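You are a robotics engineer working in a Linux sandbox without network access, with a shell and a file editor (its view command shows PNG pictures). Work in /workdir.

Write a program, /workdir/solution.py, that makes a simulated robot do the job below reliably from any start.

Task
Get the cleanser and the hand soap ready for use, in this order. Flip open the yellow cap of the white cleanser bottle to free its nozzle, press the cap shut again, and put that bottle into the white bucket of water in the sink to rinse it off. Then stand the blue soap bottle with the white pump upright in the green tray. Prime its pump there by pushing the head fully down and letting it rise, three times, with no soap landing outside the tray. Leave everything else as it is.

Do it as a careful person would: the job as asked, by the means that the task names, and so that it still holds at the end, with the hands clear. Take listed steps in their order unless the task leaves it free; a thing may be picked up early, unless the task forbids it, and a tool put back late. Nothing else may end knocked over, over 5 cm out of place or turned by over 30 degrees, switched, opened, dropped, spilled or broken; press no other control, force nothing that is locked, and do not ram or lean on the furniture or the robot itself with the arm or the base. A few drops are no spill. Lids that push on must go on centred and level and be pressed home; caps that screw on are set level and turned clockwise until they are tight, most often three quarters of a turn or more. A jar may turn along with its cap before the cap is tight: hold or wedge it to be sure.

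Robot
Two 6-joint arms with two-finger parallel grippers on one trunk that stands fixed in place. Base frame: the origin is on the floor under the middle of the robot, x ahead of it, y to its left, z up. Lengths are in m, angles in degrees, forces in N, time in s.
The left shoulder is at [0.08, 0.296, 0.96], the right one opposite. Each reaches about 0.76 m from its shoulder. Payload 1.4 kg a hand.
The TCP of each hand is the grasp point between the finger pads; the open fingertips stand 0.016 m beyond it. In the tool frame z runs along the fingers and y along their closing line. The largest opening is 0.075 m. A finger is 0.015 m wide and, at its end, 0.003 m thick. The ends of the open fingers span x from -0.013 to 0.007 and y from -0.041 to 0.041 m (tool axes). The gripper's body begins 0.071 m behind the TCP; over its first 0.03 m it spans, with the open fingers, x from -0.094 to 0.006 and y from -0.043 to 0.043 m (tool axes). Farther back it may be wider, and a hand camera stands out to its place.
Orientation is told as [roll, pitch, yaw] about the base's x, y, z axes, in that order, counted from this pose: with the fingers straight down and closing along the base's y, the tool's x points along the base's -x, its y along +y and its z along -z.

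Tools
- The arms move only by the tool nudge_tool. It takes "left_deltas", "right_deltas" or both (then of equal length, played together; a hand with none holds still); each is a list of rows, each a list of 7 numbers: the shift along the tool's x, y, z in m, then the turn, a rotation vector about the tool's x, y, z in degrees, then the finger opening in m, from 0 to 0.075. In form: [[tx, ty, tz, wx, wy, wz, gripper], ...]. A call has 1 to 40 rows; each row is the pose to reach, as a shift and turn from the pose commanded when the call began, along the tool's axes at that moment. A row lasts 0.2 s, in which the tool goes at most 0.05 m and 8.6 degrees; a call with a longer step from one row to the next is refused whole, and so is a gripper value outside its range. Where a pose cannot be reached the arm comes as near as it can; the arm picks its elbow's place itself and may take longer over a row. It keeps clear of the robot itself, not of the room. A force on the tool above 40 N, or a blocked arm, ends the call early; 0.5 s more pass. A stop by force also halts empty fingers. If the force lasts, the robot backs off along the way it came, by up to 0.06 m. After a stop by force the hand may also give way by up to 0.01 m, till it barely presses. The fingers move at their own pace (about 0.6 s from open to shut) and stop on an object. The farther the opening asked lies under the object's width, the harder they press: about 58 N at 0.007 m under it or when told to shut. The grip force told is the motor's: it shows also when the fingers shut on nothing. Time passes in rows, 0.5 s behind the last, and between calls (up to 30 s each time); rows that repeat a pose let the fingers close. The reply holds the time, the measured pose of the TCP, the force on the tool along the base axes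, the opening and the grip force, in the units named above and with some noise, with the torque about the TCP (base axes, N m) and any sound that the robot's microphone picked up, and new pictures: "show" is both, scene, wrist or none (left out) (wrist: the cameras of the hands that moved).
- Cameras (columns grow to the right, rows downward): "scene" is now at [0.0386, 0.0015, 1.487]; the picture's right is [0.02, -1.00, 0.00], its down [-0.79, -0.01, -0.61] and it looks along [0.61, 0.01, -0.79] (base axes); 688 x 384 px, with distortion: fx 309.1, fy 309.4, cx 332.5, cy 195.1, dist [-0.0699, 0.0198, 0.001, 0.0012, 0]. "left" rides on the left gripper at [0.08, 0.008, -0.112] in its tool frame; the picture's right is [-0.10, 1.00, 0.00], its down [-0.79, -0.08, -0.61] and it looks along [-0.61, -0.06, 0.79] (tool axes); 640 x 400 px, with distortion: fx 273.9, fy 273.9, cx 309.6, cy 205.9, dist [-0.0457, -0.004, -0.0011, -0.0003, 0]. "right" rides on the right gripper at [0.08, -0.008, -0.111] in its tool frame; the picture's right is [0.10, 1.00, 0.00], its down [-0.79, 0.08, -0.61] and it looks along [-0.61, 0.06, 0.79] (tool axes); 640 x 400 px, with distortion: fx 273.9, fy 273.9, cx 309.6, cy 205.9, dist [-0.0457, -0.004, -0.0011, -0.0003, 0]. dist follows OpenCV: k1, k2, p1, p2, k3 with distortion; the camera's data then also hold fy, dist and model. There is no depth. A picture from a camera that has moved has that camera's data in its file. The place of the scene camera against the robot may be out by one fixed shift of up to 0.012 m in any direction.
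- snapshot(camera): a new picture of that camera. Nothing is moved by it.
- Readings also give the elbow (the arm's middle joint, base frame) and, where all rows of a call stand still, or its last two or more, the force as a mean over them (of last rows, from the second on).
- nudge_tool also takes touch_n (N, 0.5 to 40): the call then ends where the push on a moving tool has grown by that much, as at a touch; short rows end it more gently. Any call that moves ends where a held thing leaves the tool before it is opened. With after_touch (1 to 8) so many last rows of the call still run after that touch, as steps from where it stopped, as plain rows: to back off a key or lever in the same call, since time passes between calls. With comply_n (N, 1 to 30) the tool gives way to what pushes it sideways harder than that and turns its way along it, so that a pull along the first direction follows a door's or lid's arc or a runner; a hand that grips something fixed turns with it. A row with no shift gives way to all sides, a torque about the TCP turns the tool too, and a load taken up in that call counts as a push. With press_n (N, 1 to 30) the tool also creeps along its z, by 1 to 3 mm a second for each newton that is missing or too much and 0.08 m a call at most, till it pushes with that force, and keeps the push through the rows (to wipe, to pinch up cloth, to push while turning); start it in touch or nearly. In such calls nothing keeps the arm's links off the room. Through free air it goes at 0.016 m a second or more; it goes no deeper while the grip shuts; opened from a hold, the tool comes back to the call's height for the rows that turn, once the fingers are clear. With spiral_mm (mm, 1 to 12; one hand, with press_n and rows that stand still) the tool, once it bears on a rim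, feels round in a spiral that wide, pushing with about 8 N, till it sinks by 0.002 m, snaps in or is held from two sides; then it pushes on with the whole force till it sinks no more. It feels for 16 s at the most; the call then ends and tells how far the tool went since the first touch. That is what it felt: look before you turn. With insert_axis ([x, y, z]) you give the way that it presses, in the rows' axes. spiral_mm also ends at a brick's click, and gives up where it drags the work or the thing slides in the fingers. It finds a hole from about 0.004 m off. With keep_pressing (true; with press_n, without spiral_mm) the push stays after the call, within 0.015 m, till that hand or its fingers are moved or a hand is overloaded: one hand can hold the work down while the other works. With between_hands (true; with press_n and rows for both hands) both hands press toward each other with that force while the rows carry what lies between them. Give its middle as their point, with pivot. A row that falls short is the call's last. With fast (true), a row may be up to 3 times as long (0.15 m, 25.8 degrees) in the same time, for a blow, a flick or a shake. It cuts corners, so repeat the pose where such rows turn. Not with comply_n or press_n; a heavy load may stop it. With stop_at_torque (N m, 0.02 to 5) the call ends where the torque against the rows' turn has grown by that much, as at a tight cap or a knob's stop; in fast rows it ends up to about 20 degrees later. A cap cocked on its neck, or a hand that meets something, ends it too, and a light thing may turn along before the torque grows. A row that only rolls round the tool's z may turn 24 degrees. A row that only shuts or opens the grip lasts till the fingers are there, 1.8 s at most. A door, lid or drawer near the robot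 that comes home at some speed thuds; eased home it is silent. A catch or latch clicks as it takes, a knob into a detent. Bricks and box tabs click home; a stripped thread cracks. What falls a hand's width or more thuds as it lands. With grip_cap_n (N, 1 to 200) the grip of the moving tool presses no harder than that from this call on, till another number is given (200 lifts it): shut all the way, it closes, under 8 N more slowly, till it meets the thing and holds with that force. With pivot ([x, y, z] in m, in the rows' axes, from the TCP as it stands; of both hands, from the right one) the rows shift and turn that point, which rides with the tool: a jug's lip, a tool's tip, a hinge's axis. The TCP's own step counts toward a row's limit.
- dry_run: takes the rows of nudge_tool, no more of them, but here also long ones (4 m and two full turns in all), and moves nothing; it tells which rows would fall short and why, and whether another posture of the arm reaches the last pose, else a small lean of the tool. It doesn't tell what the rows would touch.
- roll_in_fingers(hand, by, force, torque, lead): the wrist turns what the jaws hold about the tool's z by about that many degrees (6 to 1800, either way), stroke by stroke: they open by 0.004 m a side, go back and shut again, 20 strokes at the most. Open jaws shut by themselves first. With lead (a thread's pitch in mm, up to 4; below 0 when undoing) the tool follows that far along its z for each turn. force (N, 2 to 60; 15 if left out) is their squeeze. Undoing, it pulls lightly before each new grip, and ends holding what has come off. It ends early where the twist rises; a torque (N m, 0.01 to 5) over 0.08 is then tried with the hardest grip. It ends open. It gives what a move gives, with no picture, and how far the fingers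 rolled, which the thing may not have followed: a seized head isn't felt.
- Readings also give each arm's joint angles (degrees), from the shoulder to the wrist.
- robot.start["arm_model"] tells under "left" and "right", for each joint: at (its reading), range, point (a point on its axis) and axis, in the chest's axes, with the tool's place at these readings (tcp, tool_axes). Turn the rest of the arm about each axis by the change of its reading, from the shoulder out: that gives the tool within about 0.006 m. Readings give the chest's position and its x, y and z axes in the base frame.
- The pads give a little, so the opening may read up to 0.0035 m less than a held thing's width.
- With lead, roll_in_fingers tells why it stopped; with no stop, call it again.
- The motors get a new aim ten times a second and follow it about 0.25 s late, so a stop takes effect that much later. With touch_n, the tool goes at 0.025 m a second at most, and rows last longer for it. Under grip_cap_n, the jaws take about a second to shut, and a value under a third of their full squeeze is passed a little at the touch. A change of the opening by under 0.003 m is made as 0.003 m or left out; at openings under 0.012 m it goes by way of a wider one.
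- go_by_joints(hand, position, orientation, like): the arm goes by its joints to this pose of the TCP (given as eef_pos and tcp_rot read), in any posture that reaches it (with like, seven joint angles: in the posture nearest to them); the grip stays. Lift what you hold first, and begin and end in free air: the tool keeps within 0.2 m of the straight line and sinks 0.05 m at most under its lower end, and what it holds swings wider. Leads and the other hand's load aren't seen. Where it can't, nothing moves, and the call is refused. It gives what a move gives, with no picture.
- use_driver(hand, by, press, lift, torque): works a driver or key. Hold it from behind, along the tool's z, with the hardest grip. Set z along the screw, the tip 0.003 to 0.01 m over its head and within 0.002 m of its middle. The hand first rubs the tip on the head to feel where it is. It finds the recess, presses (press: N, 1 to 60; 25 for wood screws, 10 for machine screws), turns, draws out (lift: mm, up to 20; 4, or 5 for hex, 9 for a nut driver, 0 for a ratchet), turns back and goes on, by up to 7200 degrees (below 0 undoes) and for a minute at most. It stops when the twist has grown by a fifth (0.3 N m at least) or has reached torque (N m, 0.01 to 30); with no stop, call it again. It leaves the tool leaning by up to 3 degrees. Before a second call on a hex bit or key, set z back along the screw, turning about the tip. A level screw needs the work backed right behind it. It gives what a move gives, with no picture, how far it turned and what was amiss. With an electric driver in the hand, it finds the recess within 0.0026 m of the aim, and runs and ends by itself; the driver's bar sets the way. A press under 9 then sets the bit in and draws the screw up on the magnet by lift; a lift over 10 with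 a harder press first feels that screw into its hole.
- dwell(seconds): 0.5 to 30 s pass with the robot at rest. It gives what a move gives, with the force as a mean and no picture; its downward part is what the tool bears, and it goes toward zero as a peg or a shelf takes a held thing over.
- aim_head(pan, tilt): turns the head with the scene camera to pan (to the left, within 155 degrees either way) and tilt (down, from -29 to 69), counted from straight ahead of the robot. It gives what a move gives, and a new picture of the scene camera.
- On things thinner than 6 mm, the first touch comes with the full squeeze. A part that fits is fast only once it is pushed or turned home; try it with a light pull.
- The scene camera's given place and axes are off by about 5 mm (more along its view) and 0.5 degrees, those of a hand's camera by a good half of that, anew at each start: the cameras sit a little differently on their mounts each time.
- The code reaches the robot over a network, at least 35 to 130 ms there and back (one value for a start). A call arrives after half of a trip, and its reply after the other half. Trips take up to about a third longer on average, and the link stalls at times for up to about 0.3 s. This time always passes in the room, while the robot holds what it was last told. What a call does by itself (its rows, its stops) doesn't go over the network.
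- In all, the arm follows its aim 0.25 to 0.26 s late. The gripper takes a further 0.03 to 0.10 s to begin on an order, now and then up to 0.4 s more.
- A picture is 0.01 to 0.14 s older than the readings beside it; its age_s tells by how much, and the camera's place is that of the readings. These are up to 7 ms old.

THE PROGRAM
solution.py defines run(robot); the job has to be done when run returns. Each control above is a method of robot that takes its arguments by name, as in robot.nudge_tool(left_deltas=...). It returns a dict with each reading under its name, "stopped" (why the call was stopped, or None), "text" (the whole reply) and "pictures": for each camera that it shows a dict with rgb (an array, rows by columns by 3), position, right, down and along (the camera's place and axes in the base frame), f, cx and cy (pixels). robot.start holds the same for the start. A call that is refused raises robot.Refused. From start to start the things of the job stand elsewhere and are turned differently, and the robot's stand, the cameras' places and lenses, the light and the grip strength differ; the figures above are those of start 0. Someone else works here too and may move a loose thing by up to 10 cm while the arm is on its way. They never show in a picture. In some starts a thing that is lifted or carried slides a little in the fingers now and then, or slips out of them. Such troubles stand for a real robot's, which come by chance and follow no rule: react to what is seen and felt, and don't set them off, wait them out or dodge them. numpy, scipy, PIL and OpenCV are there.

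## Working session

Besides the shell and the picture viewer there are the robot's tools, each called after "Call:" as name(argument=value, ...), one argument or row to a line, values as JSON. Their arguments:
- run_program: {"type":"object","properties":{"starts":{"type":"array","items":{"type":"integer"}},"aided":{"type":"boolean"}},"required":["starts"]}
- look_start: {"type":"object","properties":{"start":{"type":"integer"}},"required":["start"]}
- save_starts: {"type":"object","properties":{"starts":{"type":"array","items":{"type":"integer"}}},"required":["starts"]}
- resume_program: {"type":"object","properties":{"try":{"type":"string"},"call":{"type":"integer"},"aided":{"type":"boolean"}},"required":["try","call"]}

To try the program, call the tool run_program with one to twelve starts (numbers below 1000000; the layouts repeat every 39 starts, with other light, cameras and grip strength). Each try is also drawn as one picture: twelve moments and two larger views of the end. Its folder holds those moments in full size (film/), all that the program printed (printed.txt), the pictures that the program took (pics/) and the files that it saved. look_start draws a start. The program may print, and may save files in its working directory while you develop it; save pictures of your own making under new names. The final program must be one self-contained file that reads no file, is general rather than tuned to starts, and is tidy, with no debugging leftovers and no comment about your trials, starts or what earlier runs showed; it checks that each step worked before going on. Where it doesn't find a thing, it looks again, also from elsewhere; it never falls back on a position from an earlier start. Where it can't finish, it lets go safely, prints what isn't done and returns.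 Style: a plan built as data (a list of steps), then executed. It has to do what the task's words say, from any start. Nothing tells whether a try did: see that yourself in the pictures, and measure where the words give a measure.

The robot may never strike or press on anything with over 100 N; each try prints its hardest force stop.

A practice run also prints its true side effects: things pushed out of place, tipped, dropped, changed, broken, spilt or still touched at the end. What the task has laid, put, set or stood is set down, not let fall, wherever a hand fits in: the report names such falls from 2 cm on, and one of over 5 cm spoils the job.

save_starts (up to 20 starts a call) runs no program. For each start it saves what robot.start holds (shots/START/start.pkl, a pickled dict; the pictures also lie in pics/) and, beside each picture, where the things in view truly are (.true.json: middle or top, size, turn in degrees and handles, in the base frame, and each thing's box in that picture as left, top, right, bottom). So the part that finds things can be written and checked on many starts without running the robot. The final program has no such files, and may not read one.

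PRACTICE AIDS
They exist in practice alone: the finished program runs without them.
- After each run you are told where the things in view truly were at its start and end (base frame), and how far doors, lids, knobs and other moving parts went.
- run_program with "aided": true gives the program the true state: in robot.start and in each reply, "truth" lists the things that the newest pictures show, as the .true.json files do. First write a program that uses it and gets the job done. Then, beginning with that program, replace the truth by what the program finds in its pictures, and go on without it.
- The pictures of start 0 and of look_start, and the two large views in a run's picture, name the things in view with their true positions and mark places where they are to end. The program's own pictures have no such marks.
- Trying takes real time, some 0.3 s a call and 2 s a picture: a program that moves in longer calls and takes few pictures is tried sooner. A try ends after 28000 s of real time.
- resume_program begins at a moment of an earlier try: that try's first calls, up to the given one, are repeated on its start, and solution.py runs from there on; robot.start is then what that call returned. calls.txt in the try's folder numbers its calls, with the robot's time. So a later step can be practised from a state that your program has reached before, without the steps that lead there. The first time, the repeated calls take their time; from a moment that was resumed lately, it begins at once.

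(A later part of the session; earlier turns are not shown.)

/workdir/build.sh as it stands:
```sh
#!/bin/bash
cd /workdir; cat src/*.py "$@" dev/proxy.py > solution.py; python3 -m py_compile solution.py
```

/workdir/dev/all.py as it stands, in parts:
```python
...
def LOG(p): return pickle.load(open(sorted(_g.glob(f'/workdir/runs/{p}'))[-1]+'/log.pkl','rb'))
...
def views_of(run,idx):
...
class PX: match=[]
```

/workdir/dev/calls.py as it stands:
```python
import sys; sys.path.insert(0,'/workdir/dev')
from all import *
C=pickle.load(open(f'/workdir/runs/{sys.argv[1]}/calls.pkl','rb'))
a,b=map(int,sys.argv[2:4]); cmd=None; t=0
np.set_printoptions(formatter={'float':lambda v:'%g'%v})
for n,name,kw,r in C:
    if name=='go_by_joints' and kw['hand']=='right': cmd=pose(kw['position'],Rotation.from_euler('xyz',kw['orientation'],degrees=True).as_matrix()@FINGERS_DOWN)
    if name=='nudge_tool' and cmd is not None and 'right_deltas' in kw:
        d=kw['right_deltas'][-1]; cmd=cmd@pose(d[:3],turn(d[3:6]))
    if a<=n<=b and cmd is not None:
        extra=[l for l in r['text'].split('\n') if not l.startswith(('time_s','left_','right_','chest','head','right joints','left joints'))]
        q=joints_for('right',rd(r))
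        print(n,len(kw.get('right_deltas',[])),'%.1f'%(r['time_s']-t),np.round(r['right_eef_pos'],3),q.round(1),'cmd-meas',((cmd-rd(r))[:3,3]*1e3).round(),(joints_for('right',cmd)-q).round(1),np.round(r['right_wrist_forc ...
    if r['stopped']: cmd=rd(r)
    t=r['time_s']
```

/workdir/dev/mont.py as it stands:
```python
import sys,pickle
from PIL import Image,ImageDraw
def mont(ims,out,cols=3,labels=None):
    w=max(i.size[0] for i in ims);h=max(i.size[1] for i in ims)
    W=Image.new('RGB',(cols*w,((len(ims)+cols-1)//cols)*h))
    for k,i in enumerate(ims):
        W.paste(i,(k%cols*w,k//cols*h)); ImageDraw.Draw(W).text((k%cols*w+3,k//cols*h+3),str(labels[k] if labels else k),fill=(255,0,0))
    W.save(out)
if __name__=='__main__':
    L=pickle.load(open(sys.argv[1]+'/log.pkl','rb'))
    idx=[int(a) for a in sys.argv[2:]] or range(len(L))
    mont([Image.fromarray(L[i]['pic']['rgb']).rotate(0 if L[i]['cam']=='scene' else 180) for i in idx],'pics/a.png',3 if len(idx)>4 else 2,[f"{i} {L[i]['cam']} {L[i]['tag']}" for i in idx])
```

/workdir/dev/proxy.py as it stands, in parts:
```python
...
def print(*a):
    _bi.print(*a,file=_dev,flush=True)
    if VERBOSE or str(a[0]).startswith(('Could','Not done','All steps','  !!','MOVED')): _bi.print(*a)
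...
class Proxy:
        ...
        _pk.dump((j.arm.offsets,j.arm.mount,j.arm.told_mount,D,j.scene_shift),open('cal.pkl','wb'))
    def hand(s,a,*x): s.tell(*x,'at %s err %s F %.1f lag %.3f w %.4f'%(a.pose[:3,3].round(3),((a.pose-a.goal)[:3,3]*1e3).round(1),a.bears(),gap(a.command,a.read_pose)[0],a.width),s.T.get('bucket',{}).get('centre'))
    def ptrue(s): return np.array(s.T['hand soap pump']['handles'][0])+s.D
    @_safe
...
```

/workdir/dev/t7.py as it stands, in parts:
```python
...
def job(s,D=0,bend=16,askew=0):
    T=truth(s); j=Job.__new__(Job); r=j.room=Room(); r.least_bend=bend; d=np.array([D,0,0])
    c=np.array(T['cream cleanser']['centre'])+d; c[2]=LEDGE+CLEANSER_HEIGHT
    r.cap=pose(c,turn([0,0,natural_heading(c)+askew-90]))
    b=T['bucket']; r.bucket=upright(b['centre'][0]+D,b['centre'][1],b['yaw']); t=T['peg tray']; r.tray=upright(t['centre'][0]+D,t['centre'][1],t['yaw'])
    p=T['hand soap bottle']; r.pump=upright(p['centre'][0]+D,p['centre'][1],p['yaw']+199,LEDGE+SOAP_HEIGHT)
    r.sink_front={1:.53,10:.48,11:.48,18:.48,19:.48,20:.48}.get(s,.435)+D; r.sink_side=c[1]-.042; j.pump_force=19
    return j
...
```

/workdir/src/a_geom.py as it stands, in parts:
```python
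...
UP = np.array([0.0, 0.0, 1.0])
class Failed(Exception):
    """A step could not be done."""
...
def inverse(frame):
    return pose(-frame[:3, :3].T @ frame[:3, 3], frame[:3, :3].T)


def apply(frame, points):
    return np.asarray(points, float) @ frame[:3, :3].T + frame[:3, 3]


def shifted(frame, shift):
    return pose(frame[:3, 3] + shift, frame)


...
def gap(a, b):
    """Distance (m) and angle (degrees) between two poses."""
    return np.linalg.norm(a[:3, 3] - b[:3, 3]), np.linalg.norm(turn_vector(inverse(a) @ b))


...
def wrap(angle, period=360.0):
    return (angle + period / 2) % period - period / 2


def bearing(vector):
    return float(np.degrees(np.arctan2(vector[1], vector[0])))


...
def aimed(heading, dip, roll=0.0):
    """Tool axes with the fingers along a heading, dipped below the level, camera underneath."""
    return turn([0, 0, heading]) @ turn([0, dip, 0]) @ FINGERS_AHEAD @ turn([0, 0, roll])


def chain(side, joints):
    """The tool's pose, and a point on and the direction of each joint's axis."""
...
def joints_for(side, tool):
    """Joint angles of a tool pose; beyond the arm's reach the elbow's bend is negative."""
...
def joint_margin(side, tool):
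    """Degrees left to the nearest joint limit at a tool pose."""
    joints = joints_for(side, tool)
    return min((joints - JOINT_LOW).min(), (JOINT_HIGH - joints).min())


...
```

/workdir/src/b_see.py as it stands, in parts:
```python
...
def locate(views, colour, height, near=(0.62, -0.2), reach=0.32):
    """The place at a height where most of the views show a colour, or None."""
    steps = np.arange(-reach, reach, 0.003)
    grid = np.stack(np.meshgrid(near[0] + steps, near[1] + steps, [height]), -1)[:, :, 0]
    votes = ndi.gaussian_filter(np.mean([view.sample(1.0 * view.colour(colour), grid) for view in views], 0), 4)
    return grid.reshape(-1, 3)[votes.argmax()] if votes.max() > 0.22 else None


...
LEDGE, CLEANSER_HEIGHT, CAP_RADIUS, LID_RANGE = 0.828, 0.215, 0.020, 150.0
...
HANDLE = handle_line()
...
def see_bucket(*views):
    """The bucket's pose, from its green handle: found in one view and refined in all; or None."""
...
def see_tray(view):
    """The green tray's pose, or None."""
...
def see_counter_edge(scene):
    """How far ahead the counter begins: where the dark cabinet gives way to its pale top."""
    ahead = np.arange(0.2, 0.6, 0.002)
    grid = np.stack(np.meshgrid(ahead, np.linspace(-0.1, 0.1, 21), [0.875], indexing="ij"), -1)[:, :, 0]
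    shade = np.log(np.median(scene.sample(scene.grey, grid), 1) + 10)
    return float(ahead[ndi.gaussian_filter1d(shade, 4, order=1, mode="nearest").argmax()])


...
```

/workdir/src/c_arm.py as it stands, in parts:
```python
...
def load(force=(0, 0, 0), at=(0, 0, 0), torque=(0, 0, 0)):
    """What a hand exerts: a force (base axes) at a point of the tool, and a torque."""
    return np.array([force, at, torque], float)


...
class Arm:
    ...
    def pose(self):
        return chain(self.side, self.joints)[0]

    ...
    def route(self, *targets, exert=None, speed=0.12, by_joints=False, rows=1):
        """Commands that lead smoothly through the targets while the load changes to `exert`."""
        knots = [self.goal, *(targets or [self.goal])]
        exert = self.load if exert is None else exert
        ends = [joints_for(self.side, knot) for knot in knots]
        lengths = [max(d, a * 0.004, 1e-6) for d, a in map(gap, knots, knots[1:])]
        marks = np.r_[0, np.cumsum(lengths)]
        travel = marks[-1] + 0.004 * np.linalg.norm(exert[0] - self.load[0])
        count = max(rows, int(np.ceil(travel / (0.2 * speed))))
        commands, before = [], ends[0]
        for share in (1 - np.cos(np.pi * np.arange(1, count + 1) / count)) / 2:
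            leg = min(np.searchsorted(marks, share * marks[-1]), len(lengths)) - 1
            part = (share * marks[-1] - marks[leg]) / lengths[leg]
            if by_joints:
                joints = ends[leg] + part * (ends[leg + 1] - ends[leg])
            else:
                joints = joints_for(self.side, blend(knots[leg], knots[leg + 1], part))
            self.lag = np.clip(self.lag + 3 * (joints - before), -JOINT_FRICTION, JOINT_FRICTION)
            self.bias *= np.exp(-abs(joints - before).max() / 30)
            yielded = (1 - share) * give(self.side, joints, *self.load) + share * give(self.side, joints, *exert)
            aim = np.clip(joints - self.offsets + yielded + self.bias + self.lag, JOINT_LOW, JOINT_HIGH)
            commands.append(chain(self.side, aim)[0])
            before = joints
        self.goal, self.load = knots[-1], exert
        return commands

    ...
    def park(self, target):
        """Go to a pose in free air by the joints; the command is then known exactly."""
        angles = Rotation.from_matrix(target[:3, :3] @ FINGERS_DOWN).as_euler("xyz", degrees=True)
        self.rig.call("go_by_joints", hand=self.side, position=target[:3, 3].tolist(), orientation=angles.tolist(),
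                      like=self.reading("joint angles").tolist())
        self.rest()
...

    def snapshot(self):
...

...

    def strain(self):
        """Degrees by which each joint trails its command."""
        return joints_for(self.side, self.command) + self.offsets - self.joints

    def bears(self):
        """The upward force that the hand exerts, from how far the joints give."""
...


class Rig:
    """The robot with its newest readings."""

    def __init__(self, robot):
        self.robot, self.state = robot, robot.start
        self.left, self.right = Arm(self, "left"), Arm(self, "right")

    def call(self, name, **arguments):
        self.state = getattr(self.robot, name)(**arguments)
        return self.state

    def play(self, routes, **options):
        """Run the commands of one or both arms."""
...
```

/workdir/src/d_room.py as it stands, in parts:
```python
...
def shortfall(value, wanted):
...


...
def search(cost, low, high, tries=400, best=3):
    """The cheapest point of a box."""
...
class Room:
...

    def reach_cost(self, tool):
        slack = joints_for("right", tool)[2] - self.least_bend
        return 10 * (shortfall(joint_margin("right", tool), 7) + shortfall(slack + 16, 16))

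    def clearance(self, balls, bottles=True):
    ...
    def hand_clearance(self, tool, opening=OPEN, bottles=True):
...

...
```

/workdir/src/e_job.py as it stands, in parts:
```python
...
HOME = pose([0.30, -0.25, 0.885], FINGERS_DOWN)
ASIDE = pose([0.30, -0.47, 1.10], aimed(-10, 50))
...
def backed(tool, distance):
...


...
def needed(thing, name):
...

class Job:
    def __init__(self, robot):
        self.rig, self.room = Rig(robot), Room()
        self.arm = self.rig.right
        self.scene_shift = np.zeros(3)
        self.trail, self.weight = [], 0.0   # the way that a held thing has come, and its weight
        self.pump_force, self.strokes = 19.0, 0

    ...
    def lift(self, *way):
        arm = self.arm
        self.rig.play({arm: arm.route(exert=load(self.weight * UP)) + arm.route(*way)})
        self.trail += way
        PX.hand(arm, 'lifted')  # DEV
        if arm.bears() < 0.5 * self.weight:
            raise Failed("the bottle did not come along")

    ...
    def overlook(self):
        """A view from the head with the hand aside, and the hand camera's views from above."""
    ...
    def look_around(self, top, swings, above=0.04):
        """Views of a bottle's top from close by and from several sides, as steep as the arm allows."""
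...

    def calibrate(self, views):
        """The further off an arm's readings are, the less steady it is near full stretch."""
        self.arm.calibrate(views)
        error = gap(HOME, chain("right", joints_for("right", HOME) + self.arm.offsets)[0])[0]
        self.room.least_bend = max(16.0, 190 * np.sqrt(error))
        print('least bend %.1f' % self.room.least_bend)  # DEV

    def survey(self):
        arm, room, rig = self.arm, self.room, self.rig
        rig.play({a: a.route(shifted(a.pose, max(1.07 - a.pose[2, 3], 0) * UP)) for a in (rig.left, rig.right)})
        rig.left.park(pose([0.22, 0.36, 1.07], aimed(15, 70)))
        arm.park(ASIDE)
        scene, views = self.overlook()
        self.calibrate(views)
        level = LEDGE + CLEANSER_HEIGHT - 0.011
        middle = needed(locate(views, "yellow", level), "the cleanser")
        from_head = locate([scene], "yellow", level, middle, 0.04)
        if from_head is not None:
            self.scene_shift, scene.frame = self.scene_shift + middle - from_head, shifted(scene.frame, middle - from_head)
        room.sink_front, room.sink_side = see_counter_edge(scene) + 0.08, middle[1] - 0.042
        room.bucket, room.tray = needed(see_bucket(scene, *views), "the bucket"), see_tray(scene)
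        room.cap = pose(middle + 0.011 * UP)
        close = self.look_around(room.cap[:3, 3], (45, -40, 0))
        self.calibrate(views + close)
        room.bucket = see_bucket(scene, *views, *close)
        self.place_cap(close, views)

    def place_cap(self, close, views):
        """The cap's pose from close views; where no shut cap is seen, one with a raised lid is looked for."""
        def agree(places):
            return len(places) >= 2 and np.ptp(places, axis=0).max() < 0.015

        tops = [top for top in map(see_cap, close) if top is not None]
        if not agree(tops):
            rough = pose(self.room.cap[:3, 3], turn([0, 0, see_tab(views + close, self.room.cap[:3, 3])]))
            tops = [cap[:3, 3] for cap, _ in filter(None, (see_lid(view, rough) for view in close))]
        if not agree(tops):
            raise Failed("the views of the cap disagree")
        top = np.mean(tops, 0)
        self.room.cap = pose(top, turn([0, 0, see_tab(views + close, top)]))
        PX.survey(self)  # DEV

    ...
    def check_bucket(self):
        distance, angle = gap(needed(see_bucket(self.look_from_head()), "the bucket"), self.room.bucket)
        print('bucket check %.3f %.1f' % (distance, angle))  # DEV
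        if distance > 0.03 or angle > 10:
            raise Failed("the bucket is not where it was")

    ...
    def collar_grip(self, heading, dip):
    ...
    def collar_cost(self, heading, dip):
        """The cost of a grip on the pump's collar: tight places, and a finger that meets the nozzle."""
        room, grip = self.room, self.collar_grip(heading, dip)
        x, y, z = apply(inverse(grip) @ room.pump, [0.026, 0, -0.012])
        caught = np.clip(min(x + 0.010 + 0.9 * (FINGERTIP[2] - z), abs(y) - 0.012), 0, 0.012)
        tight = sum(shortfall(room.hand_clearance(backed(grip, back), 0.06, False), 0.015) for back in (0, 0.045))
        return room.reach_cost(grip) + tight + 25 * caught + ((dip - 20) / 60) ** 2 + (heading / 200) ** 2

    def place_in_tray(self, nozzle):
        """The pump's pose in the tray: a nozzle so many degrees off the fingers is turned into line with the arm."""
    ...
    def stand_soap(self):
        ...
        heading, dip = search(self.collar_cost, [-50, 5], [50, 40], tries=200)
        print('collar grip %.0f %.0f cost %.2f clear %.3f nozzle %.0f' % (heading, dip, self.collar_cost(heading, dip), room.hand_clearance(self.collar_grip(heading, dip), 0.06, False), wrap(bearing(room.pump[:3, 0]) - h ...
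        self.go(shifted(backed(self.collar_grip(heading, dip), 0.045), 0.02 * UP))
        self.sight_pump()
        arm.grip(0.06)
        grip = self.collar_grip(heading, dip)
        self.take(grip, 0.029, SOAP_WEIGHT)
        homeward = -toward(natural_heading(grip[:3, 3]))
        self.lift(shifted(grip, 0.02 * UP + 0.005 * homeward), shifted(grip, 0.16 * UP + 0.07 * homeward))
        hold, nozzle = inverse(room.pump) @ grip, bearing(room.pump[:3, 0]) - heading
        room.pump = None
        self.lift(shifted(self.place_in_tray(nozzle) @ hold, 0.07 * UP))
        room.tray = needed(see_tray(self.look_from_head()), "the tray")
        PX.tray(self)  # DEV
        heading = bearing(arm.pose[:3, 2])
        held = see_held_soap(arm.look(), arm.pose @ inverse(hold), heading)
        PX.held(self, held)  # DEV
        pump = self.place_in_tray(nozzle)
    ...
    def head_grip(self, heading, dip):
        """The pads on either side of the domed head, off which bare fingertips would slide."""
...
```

```bash
cd /workdir && python3 dev/calls.py 028_start9 103 114 | cut -c1-140; python3 dev/calls.py 028_start9 129 138 | cut -c1-140; python3 dev/calls.py 028_start9 157 170 | cut -c1-140; python3 - <<'E'
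import pickle
C=pickle.load(open('/workdir/runs/028_start9/calls.pkl','rb'))
for n,name,kw,r in C:
    if n in(135,136,166,167): print(n,r['right_grip_width'],r['right_grasp_force'],r.get('heard'))
E
cat > dev/e9.py <<'E'

def main(robot):
    robot.snapshot(camera='right'); robot.snapshot(camera='scene')
E
./build.sh dev/e9.py
```

```text
103 8 3.1 [0.711 -0.234 0.992] [14.1 -37.3 35 30.7 -38.6 15.3] cmd-meas [0 2 -6] [0.2 0.8 -0.3 0 -0.4 0.1] [8 1 2] 
106 2 1.6 [0.712 -0.234 0.992] [14.1 -37.2 35 30.5 -38.7 15.4] cmd-meas [0 2 -6] [0.2 0.7 -0.3 0.2 -0.3 0] [2 -1 2] 
107 5 1.6 [0.746 -0.257 0.952] [11.1 -23.7 17.9 33.8 -35.9 13.2] cmd-meas [2 -1 1] [-0.1 0.7 -1.5 0.6 0.3 -0.5] [-13 -2 -3] 
108 2 1.1 [0.749 -0.256 0.959] [11.1 -22.9 15.4 34.6 -35.9 12.6] cmd-meas [-0 -1 -3] [-0.1 0.1 0.2 -0.1 0.2 0] [-11 -2 -1] 
109 2 1.0 [0.748 -0.256 0.949] [11.1 -22.8 17.1 33.7 -36 13.2] cmd-meas [1 0 12] [-0.1 -0.8 -0.3 -0.1 0.1 0.3] [11 2 1] 
110 2 1.0 [0.747 -0.256 0.951] [11.2 -23.3 17.7 33.5 -35.9 13.2] cmd-meas [1 -0 15] [-0 -0.7 -1.1 0.3 0 0.3] [2 0 -1] 
111 2 1.0 [0.749 -0.256 0.971] [11.1 -23.9 15.3 34.7 -36 13.2] cmd-meas [0 0 -1] [0 -0.2 0.7 -0.6 -0 0.3] [5 1 1] 
112 1 0.8 [0.749 -0.256 0.971] [11.1 -23.9 15.4 34.6 -36 13.2] cmd-meas [0 0 -1] [0 -0.2 0.6 -0.5 -0 0.3] [4 1 1] 
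113 2 1.2 [0.749 -0.256 0.969] [11.1 -23.7 15.5 34.7 -35.9 13.3] cmd-meas [0 -0 2] [-0 -0.3 0.5 -0.6 -0.1 0.1] [5 2 1] 
114 2 1.1 [0.714 -0.233 0.984] [14.1 -37.3 37.5 27.1 -38.6 15.4] cmd-meas [-2 1 -0] [0.2 -0.6 1.2 -0.5 -0.5 0.2] [11 2 2] 
129 8 3.1 [0.712 -0.234 0.991] [14.1 -37 34.7 30.8 -38.6 15.4] cmd-meas [-0 1 -5] [0.2 0.5 -0 -0.1 -0.6 0.1] [7 1 2] 
132 2 1.6 [0.711 -0.234 0.991] [14.1 -37.1 34.9 30.7 -38.9 15.4] cmd-meas [0 2 -5] [0.2 0.6 -0.3 0 -0.2 0.2] [-3 -2 -0] 
133 5 1.7 [0.746 -0.254 0.955] [11.3 -24 18.3 33.4 -36.1 13] cmd-meas [1 -3 -2] [-0.3 1.2 -2.2 1.2 0.1 -0.2] [-13 -3 0] 
134 2 1.1 [0.748 -0.256 0.958] [11.1 -22.7 14.9 35.3 -36 13.2] cmd-meas [-1 -3 -7] [-0.2 0.4 0.4 -0.2 -0.5 0.2] [2 1 2] 
135 2 1.2 [0.748 -0.256 0.958] [11.1 -22.3 14.3 35.6 -36.2 13.3] cmd-meas [-1 -3 -7] [-0.2 0.1 1 -0.5 -0.3 0.1] [-9 -1 -0] 
136 9 2.6 [0.676 -0.259 1.124] [12.4 -39.8 9.3 57.2 -37.6 14.2] cmd-meas [2 -0 11] [0.1 0.7 -2.4 -0.4 -0.7 0.3] [-8 -1 -5] 
137 13 3.2 [0.748 -0.255 0.958] [11.3 -24.2 18.5 32.5 -36.3 12.7] cmd-meas [1 -2 -8] [-0.3 1.4 -1.6 1.1 0.3 0.1] [12 4 3] 
138 2 1.3 [0.748 -0.256 0.957] [11.2 -23.8 17.7 33.3 -36 12.6] cmd-meas [1 -2 -7] [-0.2 1 -0.8 0.3 0.1 0.2] [-4 -0 -0] 
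157 8 3.3 [0.711 -0.231 0.995] [14.1 -37.9 35.3 30.8 -37.4 14.8] cmd-meas [1 3 -9] [0.4 1.2 -0.3 -0.3 -0.6 0.1] [2 0 3] 
160 2 1.6 [0.711 -0.231 0.995] [14.1 -37.9 35.4 30.7 -37.4 14.7] cmd-meas [1 3 -9] [0.3 1.2 -0.4 -0.2 -0.5 0.2] [-2 -2 2] 
161 5 1.6 [0.748 -0.25 0.958] [11.4 -24.5 18.7 32.8 -35 12.5] cmd-meas [1 -2 -5] [-0.2 1.7 -2.7 1.8 0.2 -0.2] [-13 -2 -3] 
162 2 1.0 [0.749 -0.251 0.953] [11.4 -22.7 15.9 34.5 -35.1 12.6] cmd-meas [-1 -2 -4] [-0.1 0.6 -0.7 0.8 -0.3 0.3] [3 0 1] 
163 2 1.0 [0.748 -0.251 0.954] [11.4 -23 16.3 34.7 -35.1 12.8] cmd-meas [0 -2 1] [-0.1 0.1 -0.2 -0 -0.3 0.2] [-6 -1 -1] 
164 2 1.1 [0.75 -0.25 0.956] [11.5 -22.2 14.7 34.9 -35.2 12.9] cmd-meas [-1 -2 1] [-0.1 -0.8 1.4 -0.6 -0.2 0.1] [8 1 1] 
165 2 1.0 [0.75 -0.25 0.96] [11.5 -22.3 14.1 35.1 -35.3 12.9] cmd-meas [-2 -2 1] [-0.1 -1.5 2.7 -1.3 -0.2 -0] [7 1 1] 
166 2 1.2 [0.75 -0.251 0.961] [11.4 -23.6 16.8 33.1 -35.2 12.6] cmd-meas [-2 -2 -0] [-0.1 -0.2 0 0.7 -0.2 0.3] [10 4 3] 
167 9 2.2 [0.696 -0.253 1.121] [12.4 -39 11.9 49.6 -36.5 13.7] cmd-meas [-17 -1 16] [0.3 -0.3 -5 7.1 -0.6 0.2] [4 1 3] stopped in row 7 (rig
168 1 0.8 [0.697 -0.253 1.107] [12.4 -39.5 15.1 48 -36.4 13.6] cmd-meas [-2 -0 14] [0 0.4 -3.2 1.6 -0.1 0.1] [6 2 1] 
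169 2 1.2 [0.697 -0.253 1.107] [12.4 -39.4 15 48 -36.5 13.7] cmd-meas [-1 -0 14] [0 0.4 -3.2 1.5 -0 0] [1 1 -0] 
170 0 0.9 [0.697 -0.253 1.105] [12.3 -39.4 15.3 48 -36.4 13.6] cmd-meas [-0 1 2] [0.1 -0 -0.2 0 -0.1 0.1] [5 1 2] 
135 0.0257 59.1 None
136 0.0257 58.6 None
166 0.0257 59.0 None
167 0.0 45.3 None
```

Call:
resume_program(
  try="028_start9",
  call=111,
  aided=true,
)

```text
start 9: the program ran to its end; ended at 151 s after 2 calls; force stops 0; side effects: none; picture: runs/029_start9/film.png
truly, at the start (base frame, m): cream cleanser flip lid middle [0.525, -0.254, 1.038], turned to -0.0 degrees (shut 0.0, open 150.0); cream cleanser middle [0.525, -0.254, 0.931], turned -14.0 degrees; bucket middle [0.653, 0.029, 0.751], turned -84.0 degrees; hand soap bottle middle [0.753, -0.259, 0.894], turned -79.0 degrees; hand soap pump middle [0.751, -0.256, 0.976], slid to -0.0 (shut 0.0, open 0.009); peg tray middle [0.462, -0.424, 0.934], turned 174.0 degrees; bucket handle middle [0.667, -0.106, 0.886], turned to -0.0 degrees (shut 0.0, open 164.0); tall plastic cup middle [0.665, -0.182, 0.695], turned -90.0 degrees; measuring cup middle [0.727, 0.362, 0.957], turned -63.0 degrees
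truly, at the end (base frame, m): cream cleanser flip lid middle [0.647, 0.074, 0.836], turned to -0.0 degrees (shut 0.0, open 150.0); cream cleanser middle [0.646, 0.074, 0.729], turned 70.0 degrees; bucket middle [0.653, 0.029, 0.751], turned -84.0 degrees; hand soap bottle middle [0.753, -0.259, 0.894], turned -79.0 degrees; peg tray top [0.462, -0.424, 0.918], turned 174.0 degrees; hand soap pump middle [0.751, -0.256, 0.976], slid to -0.0 (shut 0.0, open 0.009); castile soap pump middle [0.846, -0.233, 0.98], slid to -0.0 (shut 0.0, open 0.009); castile soap bottle middle [0.851, -0.234, 0.897], turned -90.0 degrees; bucket handle middle [0.667, -0.106, 0.886], turned to -0.0 degrees (shut 0.0, open 164.0); tall plastic cup middle [0.665, -0.182, 0.695], turned -90.0 degrees; swivel spout middle [0.814, 0.038, 1.019], turned to 35.5 degrees (shut -35.0, open 60.0); cold tap handle middle [0.877, 0.025, 0.969], turned to 0.0 degrees (shut 0.0, open 80.0); peg tray middle [0.462, -0.424, 0.934], turned 174.0 degrees; soil level dial middle [0.581, -0.604, 1.024], turned to 76.0 degrees (shut 0.0, open 114.0); hot tap handle middle [0.876, 0.138, 0.969], turned to 0.0 degrees (shut 0.0, open 80.0)
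truly, parts that move: cream cleanser flip lid turns from 0 (shut) to 150 (open) degrees: -0 at the start, -0 to 142.9 on the way, -0 at the end; hand soap pump slides from 0 (shut) to 9 (open) mm: -0 at the start, -0 to -0 on the way, -0 at the end; bucket handle turns from 0 (shut) to 164 (open) degrees: -0 at the start, -0 to -0 on the way, -0 at the end; soil level dial turns from 0 (shut) to 114 (open) degrees: 76 at the start, 76 to 76 on the way, 76 at the end; wash temperature dial turns from 0 (shut) to 114 (open) degrees: 76 at the start, 76 to 76 on the way, 76 at the end; washer lid turns from 0 (shut) to 103 (open) degrees: -0 at the start, -0 to -0 on the way, -0 at the end; swivel spout turns from -35 (shut) to 60 (open) degrees: 35.5 at the start, 35.5 to 35.5 on the way, 35.5 at the end; castile soap pump slides from 0 (shut) to 9 (open) mm: -0 at the start, -0 to -0 on the way, -0 at the end
cpu 0
```

```bash
cd /workdir && cat > dev/t8.py <<'E'
import sys; sys.path.insert(0,'/workdir/dev')
from all import *
import glob
from multiprocessing import Pool
def f(d):
    run=d.split('/')[-1]; L=LOG(run); off,mount,told,D,sh=pickle.load(open(d+'/cal.pkl','rb'))
    idx=[0]+[k for k in range(1,len(L)-1) if L[k]['cam']=='right' and L[k+1]['n']!=L[k]['n']+1][:10]
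    V,D=views_of(run,idx); sc=V[0]; sc.frame=shifted(sc.frame,-sh)
    T={}
    for v in V: T.update({t['name']:t for t in v.l['truth'] if 'centre' in t})
    t=np.array(T['peg tray']['centre'][:2])+D[:2]
    b0=see_bucket(sc); b1=see_bucket(*V); s2=(b1-b0)[:2,3]; s3=(apply(b1,HANDLE)-apply(b0,HANDLE)).mean(0)[:2]
    raw=see_tray(sc)[:2,3]-t
    return run,np.array([raw+sh[:2],raw+D[:2],raw+s2,raw+s3])*1e3
with Pool(6) as p: R=p.map(f,sorted(glob.glob('/workdir/runs/02[2358]_*')))
for r,e in R: print(r,e.round().tolist())
print(np.sqrt(np.mean([e**2 for r,e in R],0)))
E
OMP_NUM_THREADS=1 python3 dev/t8.py
```

```text
022_start0 [[4.0, -4.0], [12.0, -8.0], [-4.0, -6.0], [-2.0, -5.0]]
022_start1 [[5.0, -1.0], [12.0, 4.0], [-11.0, -4.0], [-15.0, -5.0]]
022_start11 [[-1.0, -2.0], [8.0, -1.0], [-2.0, -2.0], [-1.0, -2.0]]
022_start24 [[-22.0, -2.0], [13.0, -6.0], [-8.0, -7.0], [-8.0, -7.0]]
022_start34 [[-11.0, -6.0], [6.0, -10.0], [-6.0, -10.0], [-6.0, -9.0]]
022_start38 [[2.0, -9.0], [13.0, -7.0], [-0.0, -9.0], [-1.0, -9.0]]
023_start49 [[-10.0, -2.0], [9.0, -11.0], [-10.0, -4.0], [-11.0, -4.0]]
023_start52 [[14.0, -8.0], [11.0, -13.0], [-4.0, -7.0], [-4.0, -13.0]]
023_start57 [[-15.0, -4.0], [22.0, -4.0], [-6.0, -8.0], [-10.0, -9.0]]
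023_start59 [[-2.0, -4.0], [-6.0, -18.0], [-8.0, -3.0], [-5.0, -3.0]]
023_start68 [[-14.0, -2.0], [12.0, -8.0], [-2.0, -6.0], [-1.0, -6.0]]
023_start75 [[-3.0, -6.0], [13.0, -8.0], [-3.0, -4.0], [0.0, -4.0]]
025_start38 [[2.0, -7.0], [13.0, -7.0], [-2.0, -9.0], [1.0, -9.0]]
025_start4 [[-14.0, -8.0], [11.0, -10.0], [-3.0, -9.0], [-9.0, -9.0]]
025_start49 [[-13.0, -2.0], [9.0, -10.0], [-9.0, -5.0], [-6.0, -4.0]]
025_start5 [[6.0, -5.0], [12.0, -2.0], [1.0, -3.0], [2.0, -3.0]]
025_start6 [[-13.0, -2.0], [9.0, -9.0], [-10.0, -1.0], [-6.0, -1.0]]
025_start7 [[-6.0, -7.0], [5.0, -17.0], [-1.0, -7.0], [-1.0, -7.0]]
025_start75 [[-3.0, -8.0], [13.0, -7.0], [-3.0, -4.0], [-1.0, -4.0]]
025_start8 [[3.0, -6.0], [8.0, -10.0], [0.0, -6.0], [4.0, -6.0]]
028_start19 [[12.0, -3.0], [11.0, -0.0], [-8.0, 1.0], [-1.0, 2.0]]
028_start38 [[-3.0, -10.0], [12.0, -7.0], [-2.0, -8.0], [-2.0, -8.0]]
028_start49 [[-8.0, -3.0], [9.0, -11.0], [-7.0, -3.0], [-8.0, -4.0]]
028_start9 [[-18.0, -1.0], [11.0, -6.0], [-6.0, -4.0], [-8.0, -5.0]]
[[10.299  5.324]
 [11.407  9.089]
 [ 5.881  5.945]
 [ 6.243  6.382]]
```

```bash
cd /workdir && python3 - <<'E'
def sub(f,a,b,n=1):
    s=open(f).read(); assert s.count(a)==n,(f,a,s.count(a)); open(f,'w').write(s.replace(a,b))
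B,C,D,E,F='src/b_see.py','src/c_arm.py','src/d_room.py','src/e_job.py','src/f_plan.py'
s=open(E).read(); a=s.index('    def calibrate(self, views):'); b=s.index('    def place_cap(')
s=s[:a]+'''    def calibrate(self, scene, views):
        """Fit the hand to its views, and the head camera to the hand's by the bucket that both see."""
        self.arm.calibrate(views)
        # The further off an arm's readings are, the less steady it is near full stretch.
        error = gap(HOME, chain("right", joints_for("right", HOME) + self.arm.offsets)[0])[0]
        self.room.least_bend = min(226 * np.sqrt(0.005 + error), 36)
        print('least bend %.1f' % self.room.least_bend)  # DEV
        self.room.bucket, from_head = needed(see_bucket(scene, *views), "the bucket"), see_bucket(scene)
        if from_head is not None:
            shift = (self.room.bucket - from_head)[:3, 3]
            self.scene_shift, scene.frame = self.scene_shift + shift, shifted(scene.frame, shift)

    def survey(self):
        arm, room, rig = self.arm, self.room, self.rig
        rig.play({a: a.route(shifted(a.pose, max(1.07 - a.pose[2, 3], 0) * UP)) for a in (rig.left, rig.right)})
        rig.left.park(pose([0.22, 0.36, 1.07], aimed(15, 70)))
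        arm.park(ASIDE)
        scene, views = self.overlook()
        self.calibrate(scene, views)
        top = self.spot_cap(views)
        room.sink_front, room.sink_side, room.tray = see_counter_edge(scene) + 0.08, top[1] - 0.042, see_tray(scene)
        close = self.look_around(top, (45, -40, 0))
        self.calibrate(scene, views + close)
        self.place_cap(close, views)

    def spot_cap(self, views):
        """Where the cap's top roughly is."""
        top = needed(locate(views, "yellow", LEDGE + CLEANSER_HEIGHT - 0.012), "the cleanser") + 0.012 * UP
        self.room.cap = pose(top)
        return top

'''+s[b:]
open(E,'w').write(s)
sub(E,'''        scene, views = self.overlook()
        top = needed(locate([scene, *views], "yellow", LEDGE + CLEANSER_HEIGHT - 0.014), "the cleanser") + 0.014 * UP
        self.room.cap = pose(top)
        self.place_cap(self.look_around(top, (45, -40, 0), above=0.06), views)
''','''        _, views = self.overlook()
        self.place_cap(self.look_around(self.spot_cap(views), (45, -40, 0), above=0.06), views)
''')
sub(E,'distance > 0.03 or angle > 10','distance > 0.02 or angle > 10')
sub(E,'''        arm = self.arm
        self.rig.play({arm: arm.route(exert=load(self.weight * UP)) + arm.route(*way)})
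        self.trail += way
''','''        arm, width = self.arm, self.arm.width
        self.trail += way
        self.rig.play({arm: arm.route(exert=load(self.weight * UP)) + arm.route(*way)})
''')
sub(E,'''        if arm.bears() < 0.5 * self.weight:
            raise Failed("the bottle did not come along")''','''        if arm.width < width - 0.006:
            raise Failed("the bottle slipped in the fingers")''')
sub(E,'''        self.lift(shifted(grip, 0.02 * UP + 0.005 * homeward), shifted(grip, 0.16 * UP + 0.07 * homeward))
''','''        raised = (shifted(grip, 0.16 * UP + back * homeward) for back in np.arange(0.05, 0.13, 0.01))
        self.lift(shifted(grip, 0.02 * UP + 0.008 * homeward), shifted(min(raised, key=room.reach_cost), 0.02 * homeward))
''')
s=open(C).read(); a=s.index('\n    def strain(self):'); b=s.index('\n\nclass Rig'); open(C,'w').write(s[:a]+s[b:])
sub('dev/proxy.py',"F %.1f lag","lag"); sub('dev/proxy.py',"a.bears(),","")
sub(C,'''        self.goal, self.load = knots[-1], exert
''','''        PX.bend(self, commands)  # DEV
        self.goal, self.load = knots[-1], exert
''')
sub('dev/proxy.py','''    def ptrue(s)''','''    def bend(s,a,C):
        b=min(joints_for(a.side,c)[2] for c in C)
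        if s.job and b<s.job.room.least_bend-3: print('  bend',s.n+1,round(b,1))
    def ptrue(s)''')
sub(E,'''        self.arm = self.rig.right
''','''        self.arm = self.rig.right
        PX.job = self  # DEV
''')
sub(D,'''    def reach_cost(self, tool):
        slack = joints_for("right", tool)[2] - self.least_bend
        return 10 * (shortfall(joint_margin("right", tool), 7) + shortfall(slack + 16, 16))
''','''    def spare_bend(self, tool):
        return joints_for("right", tool)[2] - self.least_bend

    def reach_cost(self, tool):
        return 10 * (shortfall(joint_margin("right", tool), 7) + shortfall(self.spare_bend(tool) + 16, 16))
''')
sub(E,'''        return room.reach_cost(grip) + tight + 25 * caught + ((dip - 20) / 60) ** 2 + (heading / 200) ** 2''','''        return (room.reach_cost(grip) + 0.3 * shortfall(room.spare_bend(grip), 12) + tight + 25 * caught
                + ((dip - 20) / 60) ** 2 + (heading / 200) ** 2)''')
E
cat > dev/t9.py <<'E'
import sys; sys.path.insert(0,'/workdir/dev')
from t7 import *
from multiprocessing import Pool
def f(a):
    s,D=a; b=min(226*np.sqrt(.005+abs(D)),36); j=job(s,D,b); r=j.room
    h=search(j.collar_cost,[-50,5],[50,40],tries=200); G=j.collar_grip(*h); c=j.collar_cost(*h); cl=r.hand_clearance(G,.06,False)
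    noz=bearing(r.pump[:3,0])-h[0]; r.cap=None; r.pump=j.place_in_tray(noz)
    k=search(j.head_cost,[-60,25],[45,52],tries=100,best=2); A=shifted(j.head_grip(*k),.028*UP)
    return f'{s} {D} b{b:.0f} collar {h.round()} spare {r.spare_bend(G):.0f} cost {c:.2f} clear {cl:.3f} | head {k.round()} spare {r.spare_bend(A):.0f} noz {wrap(k[0]-bearing(r.pump[:3,0]),180):.0f}'
with Pool(6) as p:
    for l in p.map(f,[(s,D) for s in(1,2,9,10,11,20,29,35,37,38) for D in(.005,.02)]): print(l)
E
OMP_NUM_THREADS=1 python3 dev/t9.py; ./build.sh
```

```text
1 0.005 b23 collar [-3. 15.] spare 11 cost 0.18 clear 0.009 | head [-16.  49.] spare 17 noz -0
1 0.02 b36 collar [-2.  5.] spare 3 cost 0.50 clear 0.008 | head [-16.  48.] spare -0 noz -0
2 0.005 b23 collar [-3.  6.] spare 26 cost 0.31 clear 0.008 | head [-24.  48.] spare 14 noz -1
2 0.02 b36 collar [-3.  5.] spare 5 cost 0.42 clear 0.008 | head [-25.  46.] spare -0 noz -2
9 0.005 b23 collar [-24.  18.] spare 11 cost 0.20 clear 0.010 | head [-24.  52.] spare 28 noz -0
9 0.02 b36 collar [-1.  6.] spare 20 cost 0.30 clear 0.009 | head [-28.  51.] spare 11 noz -0
10 0.005 b23 collar [-0. 20.] spare 20 cost 0.00 clear 0.019 | head [-11.  52.] spare 26 noz 0
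10 0.02 b36 collar [ 3. 12.] spare 11 cost 0.02 clear 0.018 | head [-11.  51.] spare 9 noz 0
11 0.005 b23 collar [6. 5.] spare 5 cost 0.16 clear 0.014 | head [-24.  49.] spare 23 noz -0
11 0.02 b36 collar [7. 5.] spare -30 cost 39.70 clear 0.014 | head [-25.  48.] spare 6 noz -1
20 0.005 b23 collar [-2.  7.] spare 9 cost 0.26 clear 0.008 | head [-11.  50.] spare 17 noz -0
20 0.02 b36 collar [1. 5.] spare -13 cost 8.35 clear 0.006 | head [-12.  48.] spare -0 noz -0
29 0.005 b23 collar [-50.  23.] spare 22 cost 0.13 clear 0.011 | head [-16.  45.] spare 1 noz -0
29 0.02 b36 collar [-48.  18.] spare 12 cost 0.13 clear 0.011 | head [-17.  39.] spare -0 noz -1
35 0.005 b23 collar [ 1. 15.] spare 12 cost 0.03 clear 0.013 | head [-8. 51.] spare 21 noz 0
35 0.02 b36 collar [1. 5.] spare 4 cost 0.24 clear 0.012 | head [-7. 50.] spare 4 noz 0
37 0.005 b23 collar [ 1. 26.] spare 26 cost 0.09 clear 0.012 | head [-2. 46.] spare 3 noz 1
37 0.02 b36 collar [ 0. 22.] spare 12 cost 0.10 clear 0.012 | head [-1. 40.] spare -0 noz 2
38 0.005 b23 collar [-5.  5.] spare 26 cost 0.25 clear 0.009 | head [-20.  44.] spare 0 noz -1
38 0.02 b36 collar [-4.  5.] spare 5 cost 0.37 clear 0.009 | head [-23.  38.] spare -0 noz -4
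```

```bash
cd /workdir && python3 - <<'E'
def sub(f,a,b,n=1):
    s=open(f).read(); assert s.count(a)==n,(f,a,s.count(a)); open(f,'w').write(s.replace(a,b))
B,C,D,E,F='src/b_see.py','src/c_arm.py','src/d_room.py','src/e_job.py','src/f_plan.py'
sub(E,'''        tight = sum(shortfall(room.hand_clearance(backed(grip, back), 0.06, False), 0.015) for back in (0, 0.045))
''','''        put = self.place_in_tray(bearing(room.pump[:3, 0]) - heading) @ inverse(room.pump) @ grip
        tight = sum(shortfall(room.hand_clearance(tool, 0.06, False), wanted)
                    for tool, wanted in ((backed(grip, 0.045), 0.015), (grip, 0.015), (put, 0.025)))
''')
sub('dev/t9.py',"r.cap=None; r.pump=j.place_in_tray(noz)","r.cap=None; put=j.place_in_tray(noz)@inverse(r.pump)@G; r.pump=j.place_in_tray(noz)")
sub('dev/t9.py',"clear {cl:.3f} |","clear {cl:.3f} put {r.hand_clearance(put,.06,False):.3f} {joint_margin('right',put):.0f} |".replace("'right'",'"right"'))
sub('dev/t9.py',"for s in(1,2,9,10,11,20,29,35,37,38) for D in(.005,.02)","for s in range(39) for D in(.005,)")
E
OMP_NUM_THREADS=1 python3 dev/t9.py | cut -d' ' -f1,4-; ./build.sh
```

```text
0 collar [-1. 25.] spare 25 cost 0.13 clear 0.010 put 0.051 50 | head [-1. 52.] spare 29 noz 0
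1 collar [-3. 15.] spare 11 cost 0.18 clear 0.009 put 0.038 46 | head [-16.  49.] spare 17 noz -0
2 collar [-21.  10.] spare 7 cost 1.15 clear 0.008 put 0.004 37 | head [-19.  48.] spare 14 noz -0
3 collar [-48.  21.] spare 17 cost 0.10 clear 0.012 put 0.050 49 | head [-4. 52.] spare 32 noz 1
4 collar [-2. 21.] spare 12 cost 0.12 clear 0.010 put 0.045 29 | head [10. 50.] spare 29 noz 0
5 collar [-3. 25.] spare 51 cost 0.14 clear 0.010 put 0.062 49 | head [-16.  52.] spare 37 noz -3
6 collar [-1. 25.] spare 23 cost 0.13 clear 0.010 put 0.035 34 | head [-19.  51.] spare 27 noz -0
7 collar [ 0. 24.] spare 28 cost 0.06 clear 0.011 put 0.037 33 | head [-27.  51.] spare 27 noz -0
8 collar [-0. 20.] spare 50 cost 0.00 clear 0.022 put 0.045 60 | head [-11.  49.] spare 13 noz 0
9 collar [-25.  18.] spare 11 cost 0.20 clear 0.010 put 0.024 49 | head [-24.  52.] spare 28 noz -0
10 collar [-0. 20.] spare 20 cost 0.00 clear 0.019 put 0.052 50 | head [-11.  52.] spare 26 noz 0
11 collar [7. 7.] spare 3 cost 0.32 clear 0.016 put 0.017 20 | head [-25.  49.] spare 23 noz -0
12 collar [-1. 25.] spare 13 cost 0.14 clear 0.010 put 0.027 61 | head [-14.  50.] spare 18 noz -0
13 collar [-14.  13.] spare 10 cost 0.44 clear 0.009 put 0.022 32 | head [-18.  48.] spare 14 noz -0
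14 collar [ 2. 20.] spare 13 cost 0.00 clear 0.015 put 0.039 38 | head [-18.  52.] spare 29 noz -0
15 collar [-4. 21.] spare 35 cost 0.15 clear 0.009 put 0.052 31 | head [25. 43.] spare 17 noz -3
16 collar [-0. 20.] spare 41 cost 0.00 clear 0.021 put 0.039 45 | head [-0. 52.] spare 29 noz -0
17 collar [-0. 20.] spare 14 cost 0.00 clear 0.024 put 0.031 54 | head [-6. 51.] spare 21 noz 0
18 collar [-0. 24.] spare 16 cost 0.08 clear 0.011 put 0.047 32 | head [-29.  51.] spare 27 noz -0
19 collar [-2. 25.] spare 13 cost 0.14 clear 0.010 put 0.050 61 | head [-7. 48.] spare 12 noz 0
20 collar [-2.  8.] spare 7 cost 0.29 clear 0.008 put 0.022 46 | head [-11.  50.] spare 17 noz -0
21 collar [-0. 20.] spare 21 cost 0.00 clear 0.016 put 0.030 55 | head [-13.  50.] spare 19 noz 0
22 collar [-0. 20.] spare 57 cost 0.00 clear 0.020 put 0.030 54 | head [-6. 51.] spare 21 noz 0
23 collar [-3. 24.] spare 12 cost 0.14 clear 0.009 put 0.054 55 | head [-11.  52.] spare 26 noz 0
24 collar [ 1. 22.] spare 42 cost 0.02 clear 0.013 put 0.029 58 | head [-13.  50.] spare 20 noz -0
25 collar [-7. 20.] spare 22 cost 0.00 clear 0.016 put 0.032 59 | head [-20.  50.] spare 19 noz -0
26 collar [-3. 25.] spare 18 cost 0.14 clear 0.010 put 0.048 57 | head [-6. 52.] spare 27 noz 0
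27 collar [ 1. 21.] spare 46 cost 0.01 clear 0.014 put 0.055 30 | head [ 8. 47.] spare 17 noz 1
28 collar [-0. 25.] spare 32 cost 0.11 clear 0.010 put 0.044 59 | head [-8. 51.] spare 21 noz 0
29 collar [-50.  23.] spare 22 cost 0.13 clear 0.011 put 0.044 70 | head [-16.  45.] spare 1 noz -0
30 collar [-2. 25.] spare 39 cost 0.14 clear 0.010 put 0.044 39 | head [-19.  51.] spare 29 noz -0
31 collar [-1. 13.] spare 18 cost 0.37 clear 0.009 put 0.019 22 | head [-25.  49.] spare 22 noz -0
32 collar [-0. 25.] spare 17 cost 0.09 clear 0.011 put 0.062 56 | head [-2. 52.] spare 27 noz 0
33 collar [-0. 20.] spare 31 cost 0.00 clear 0.018 put 0.036 28 | head [-23.  51.] spare 29 noz -0
34 collar [-12.  24.] spare 43 cost 0.14 clear 0.009 put 0.045 31 | head [-46.  46.] spare 33 noz -1
35 collar [ 1. 16.] spare 10 cost 0.04 clear 0.013 put 0.023 49 | head [-8. 51.] spare 21 noz 0
36 collar [ 0. 23.] spare 12 cost 0.05 clear 0.012 put 0.041 55 | head [-5. 51.] spare 25 noz 0
37 collar [ 1. 26.] spare 26 cost 0.09 clear 0.012 put 0.044 58 | head [-2. 46.] spare 3 noz 1
38 collar [-18.  11.] spare 9 cost 0.47 clear 0.009 put 0.018 36 | head [-17.  44.] spare 0 noz -1
```

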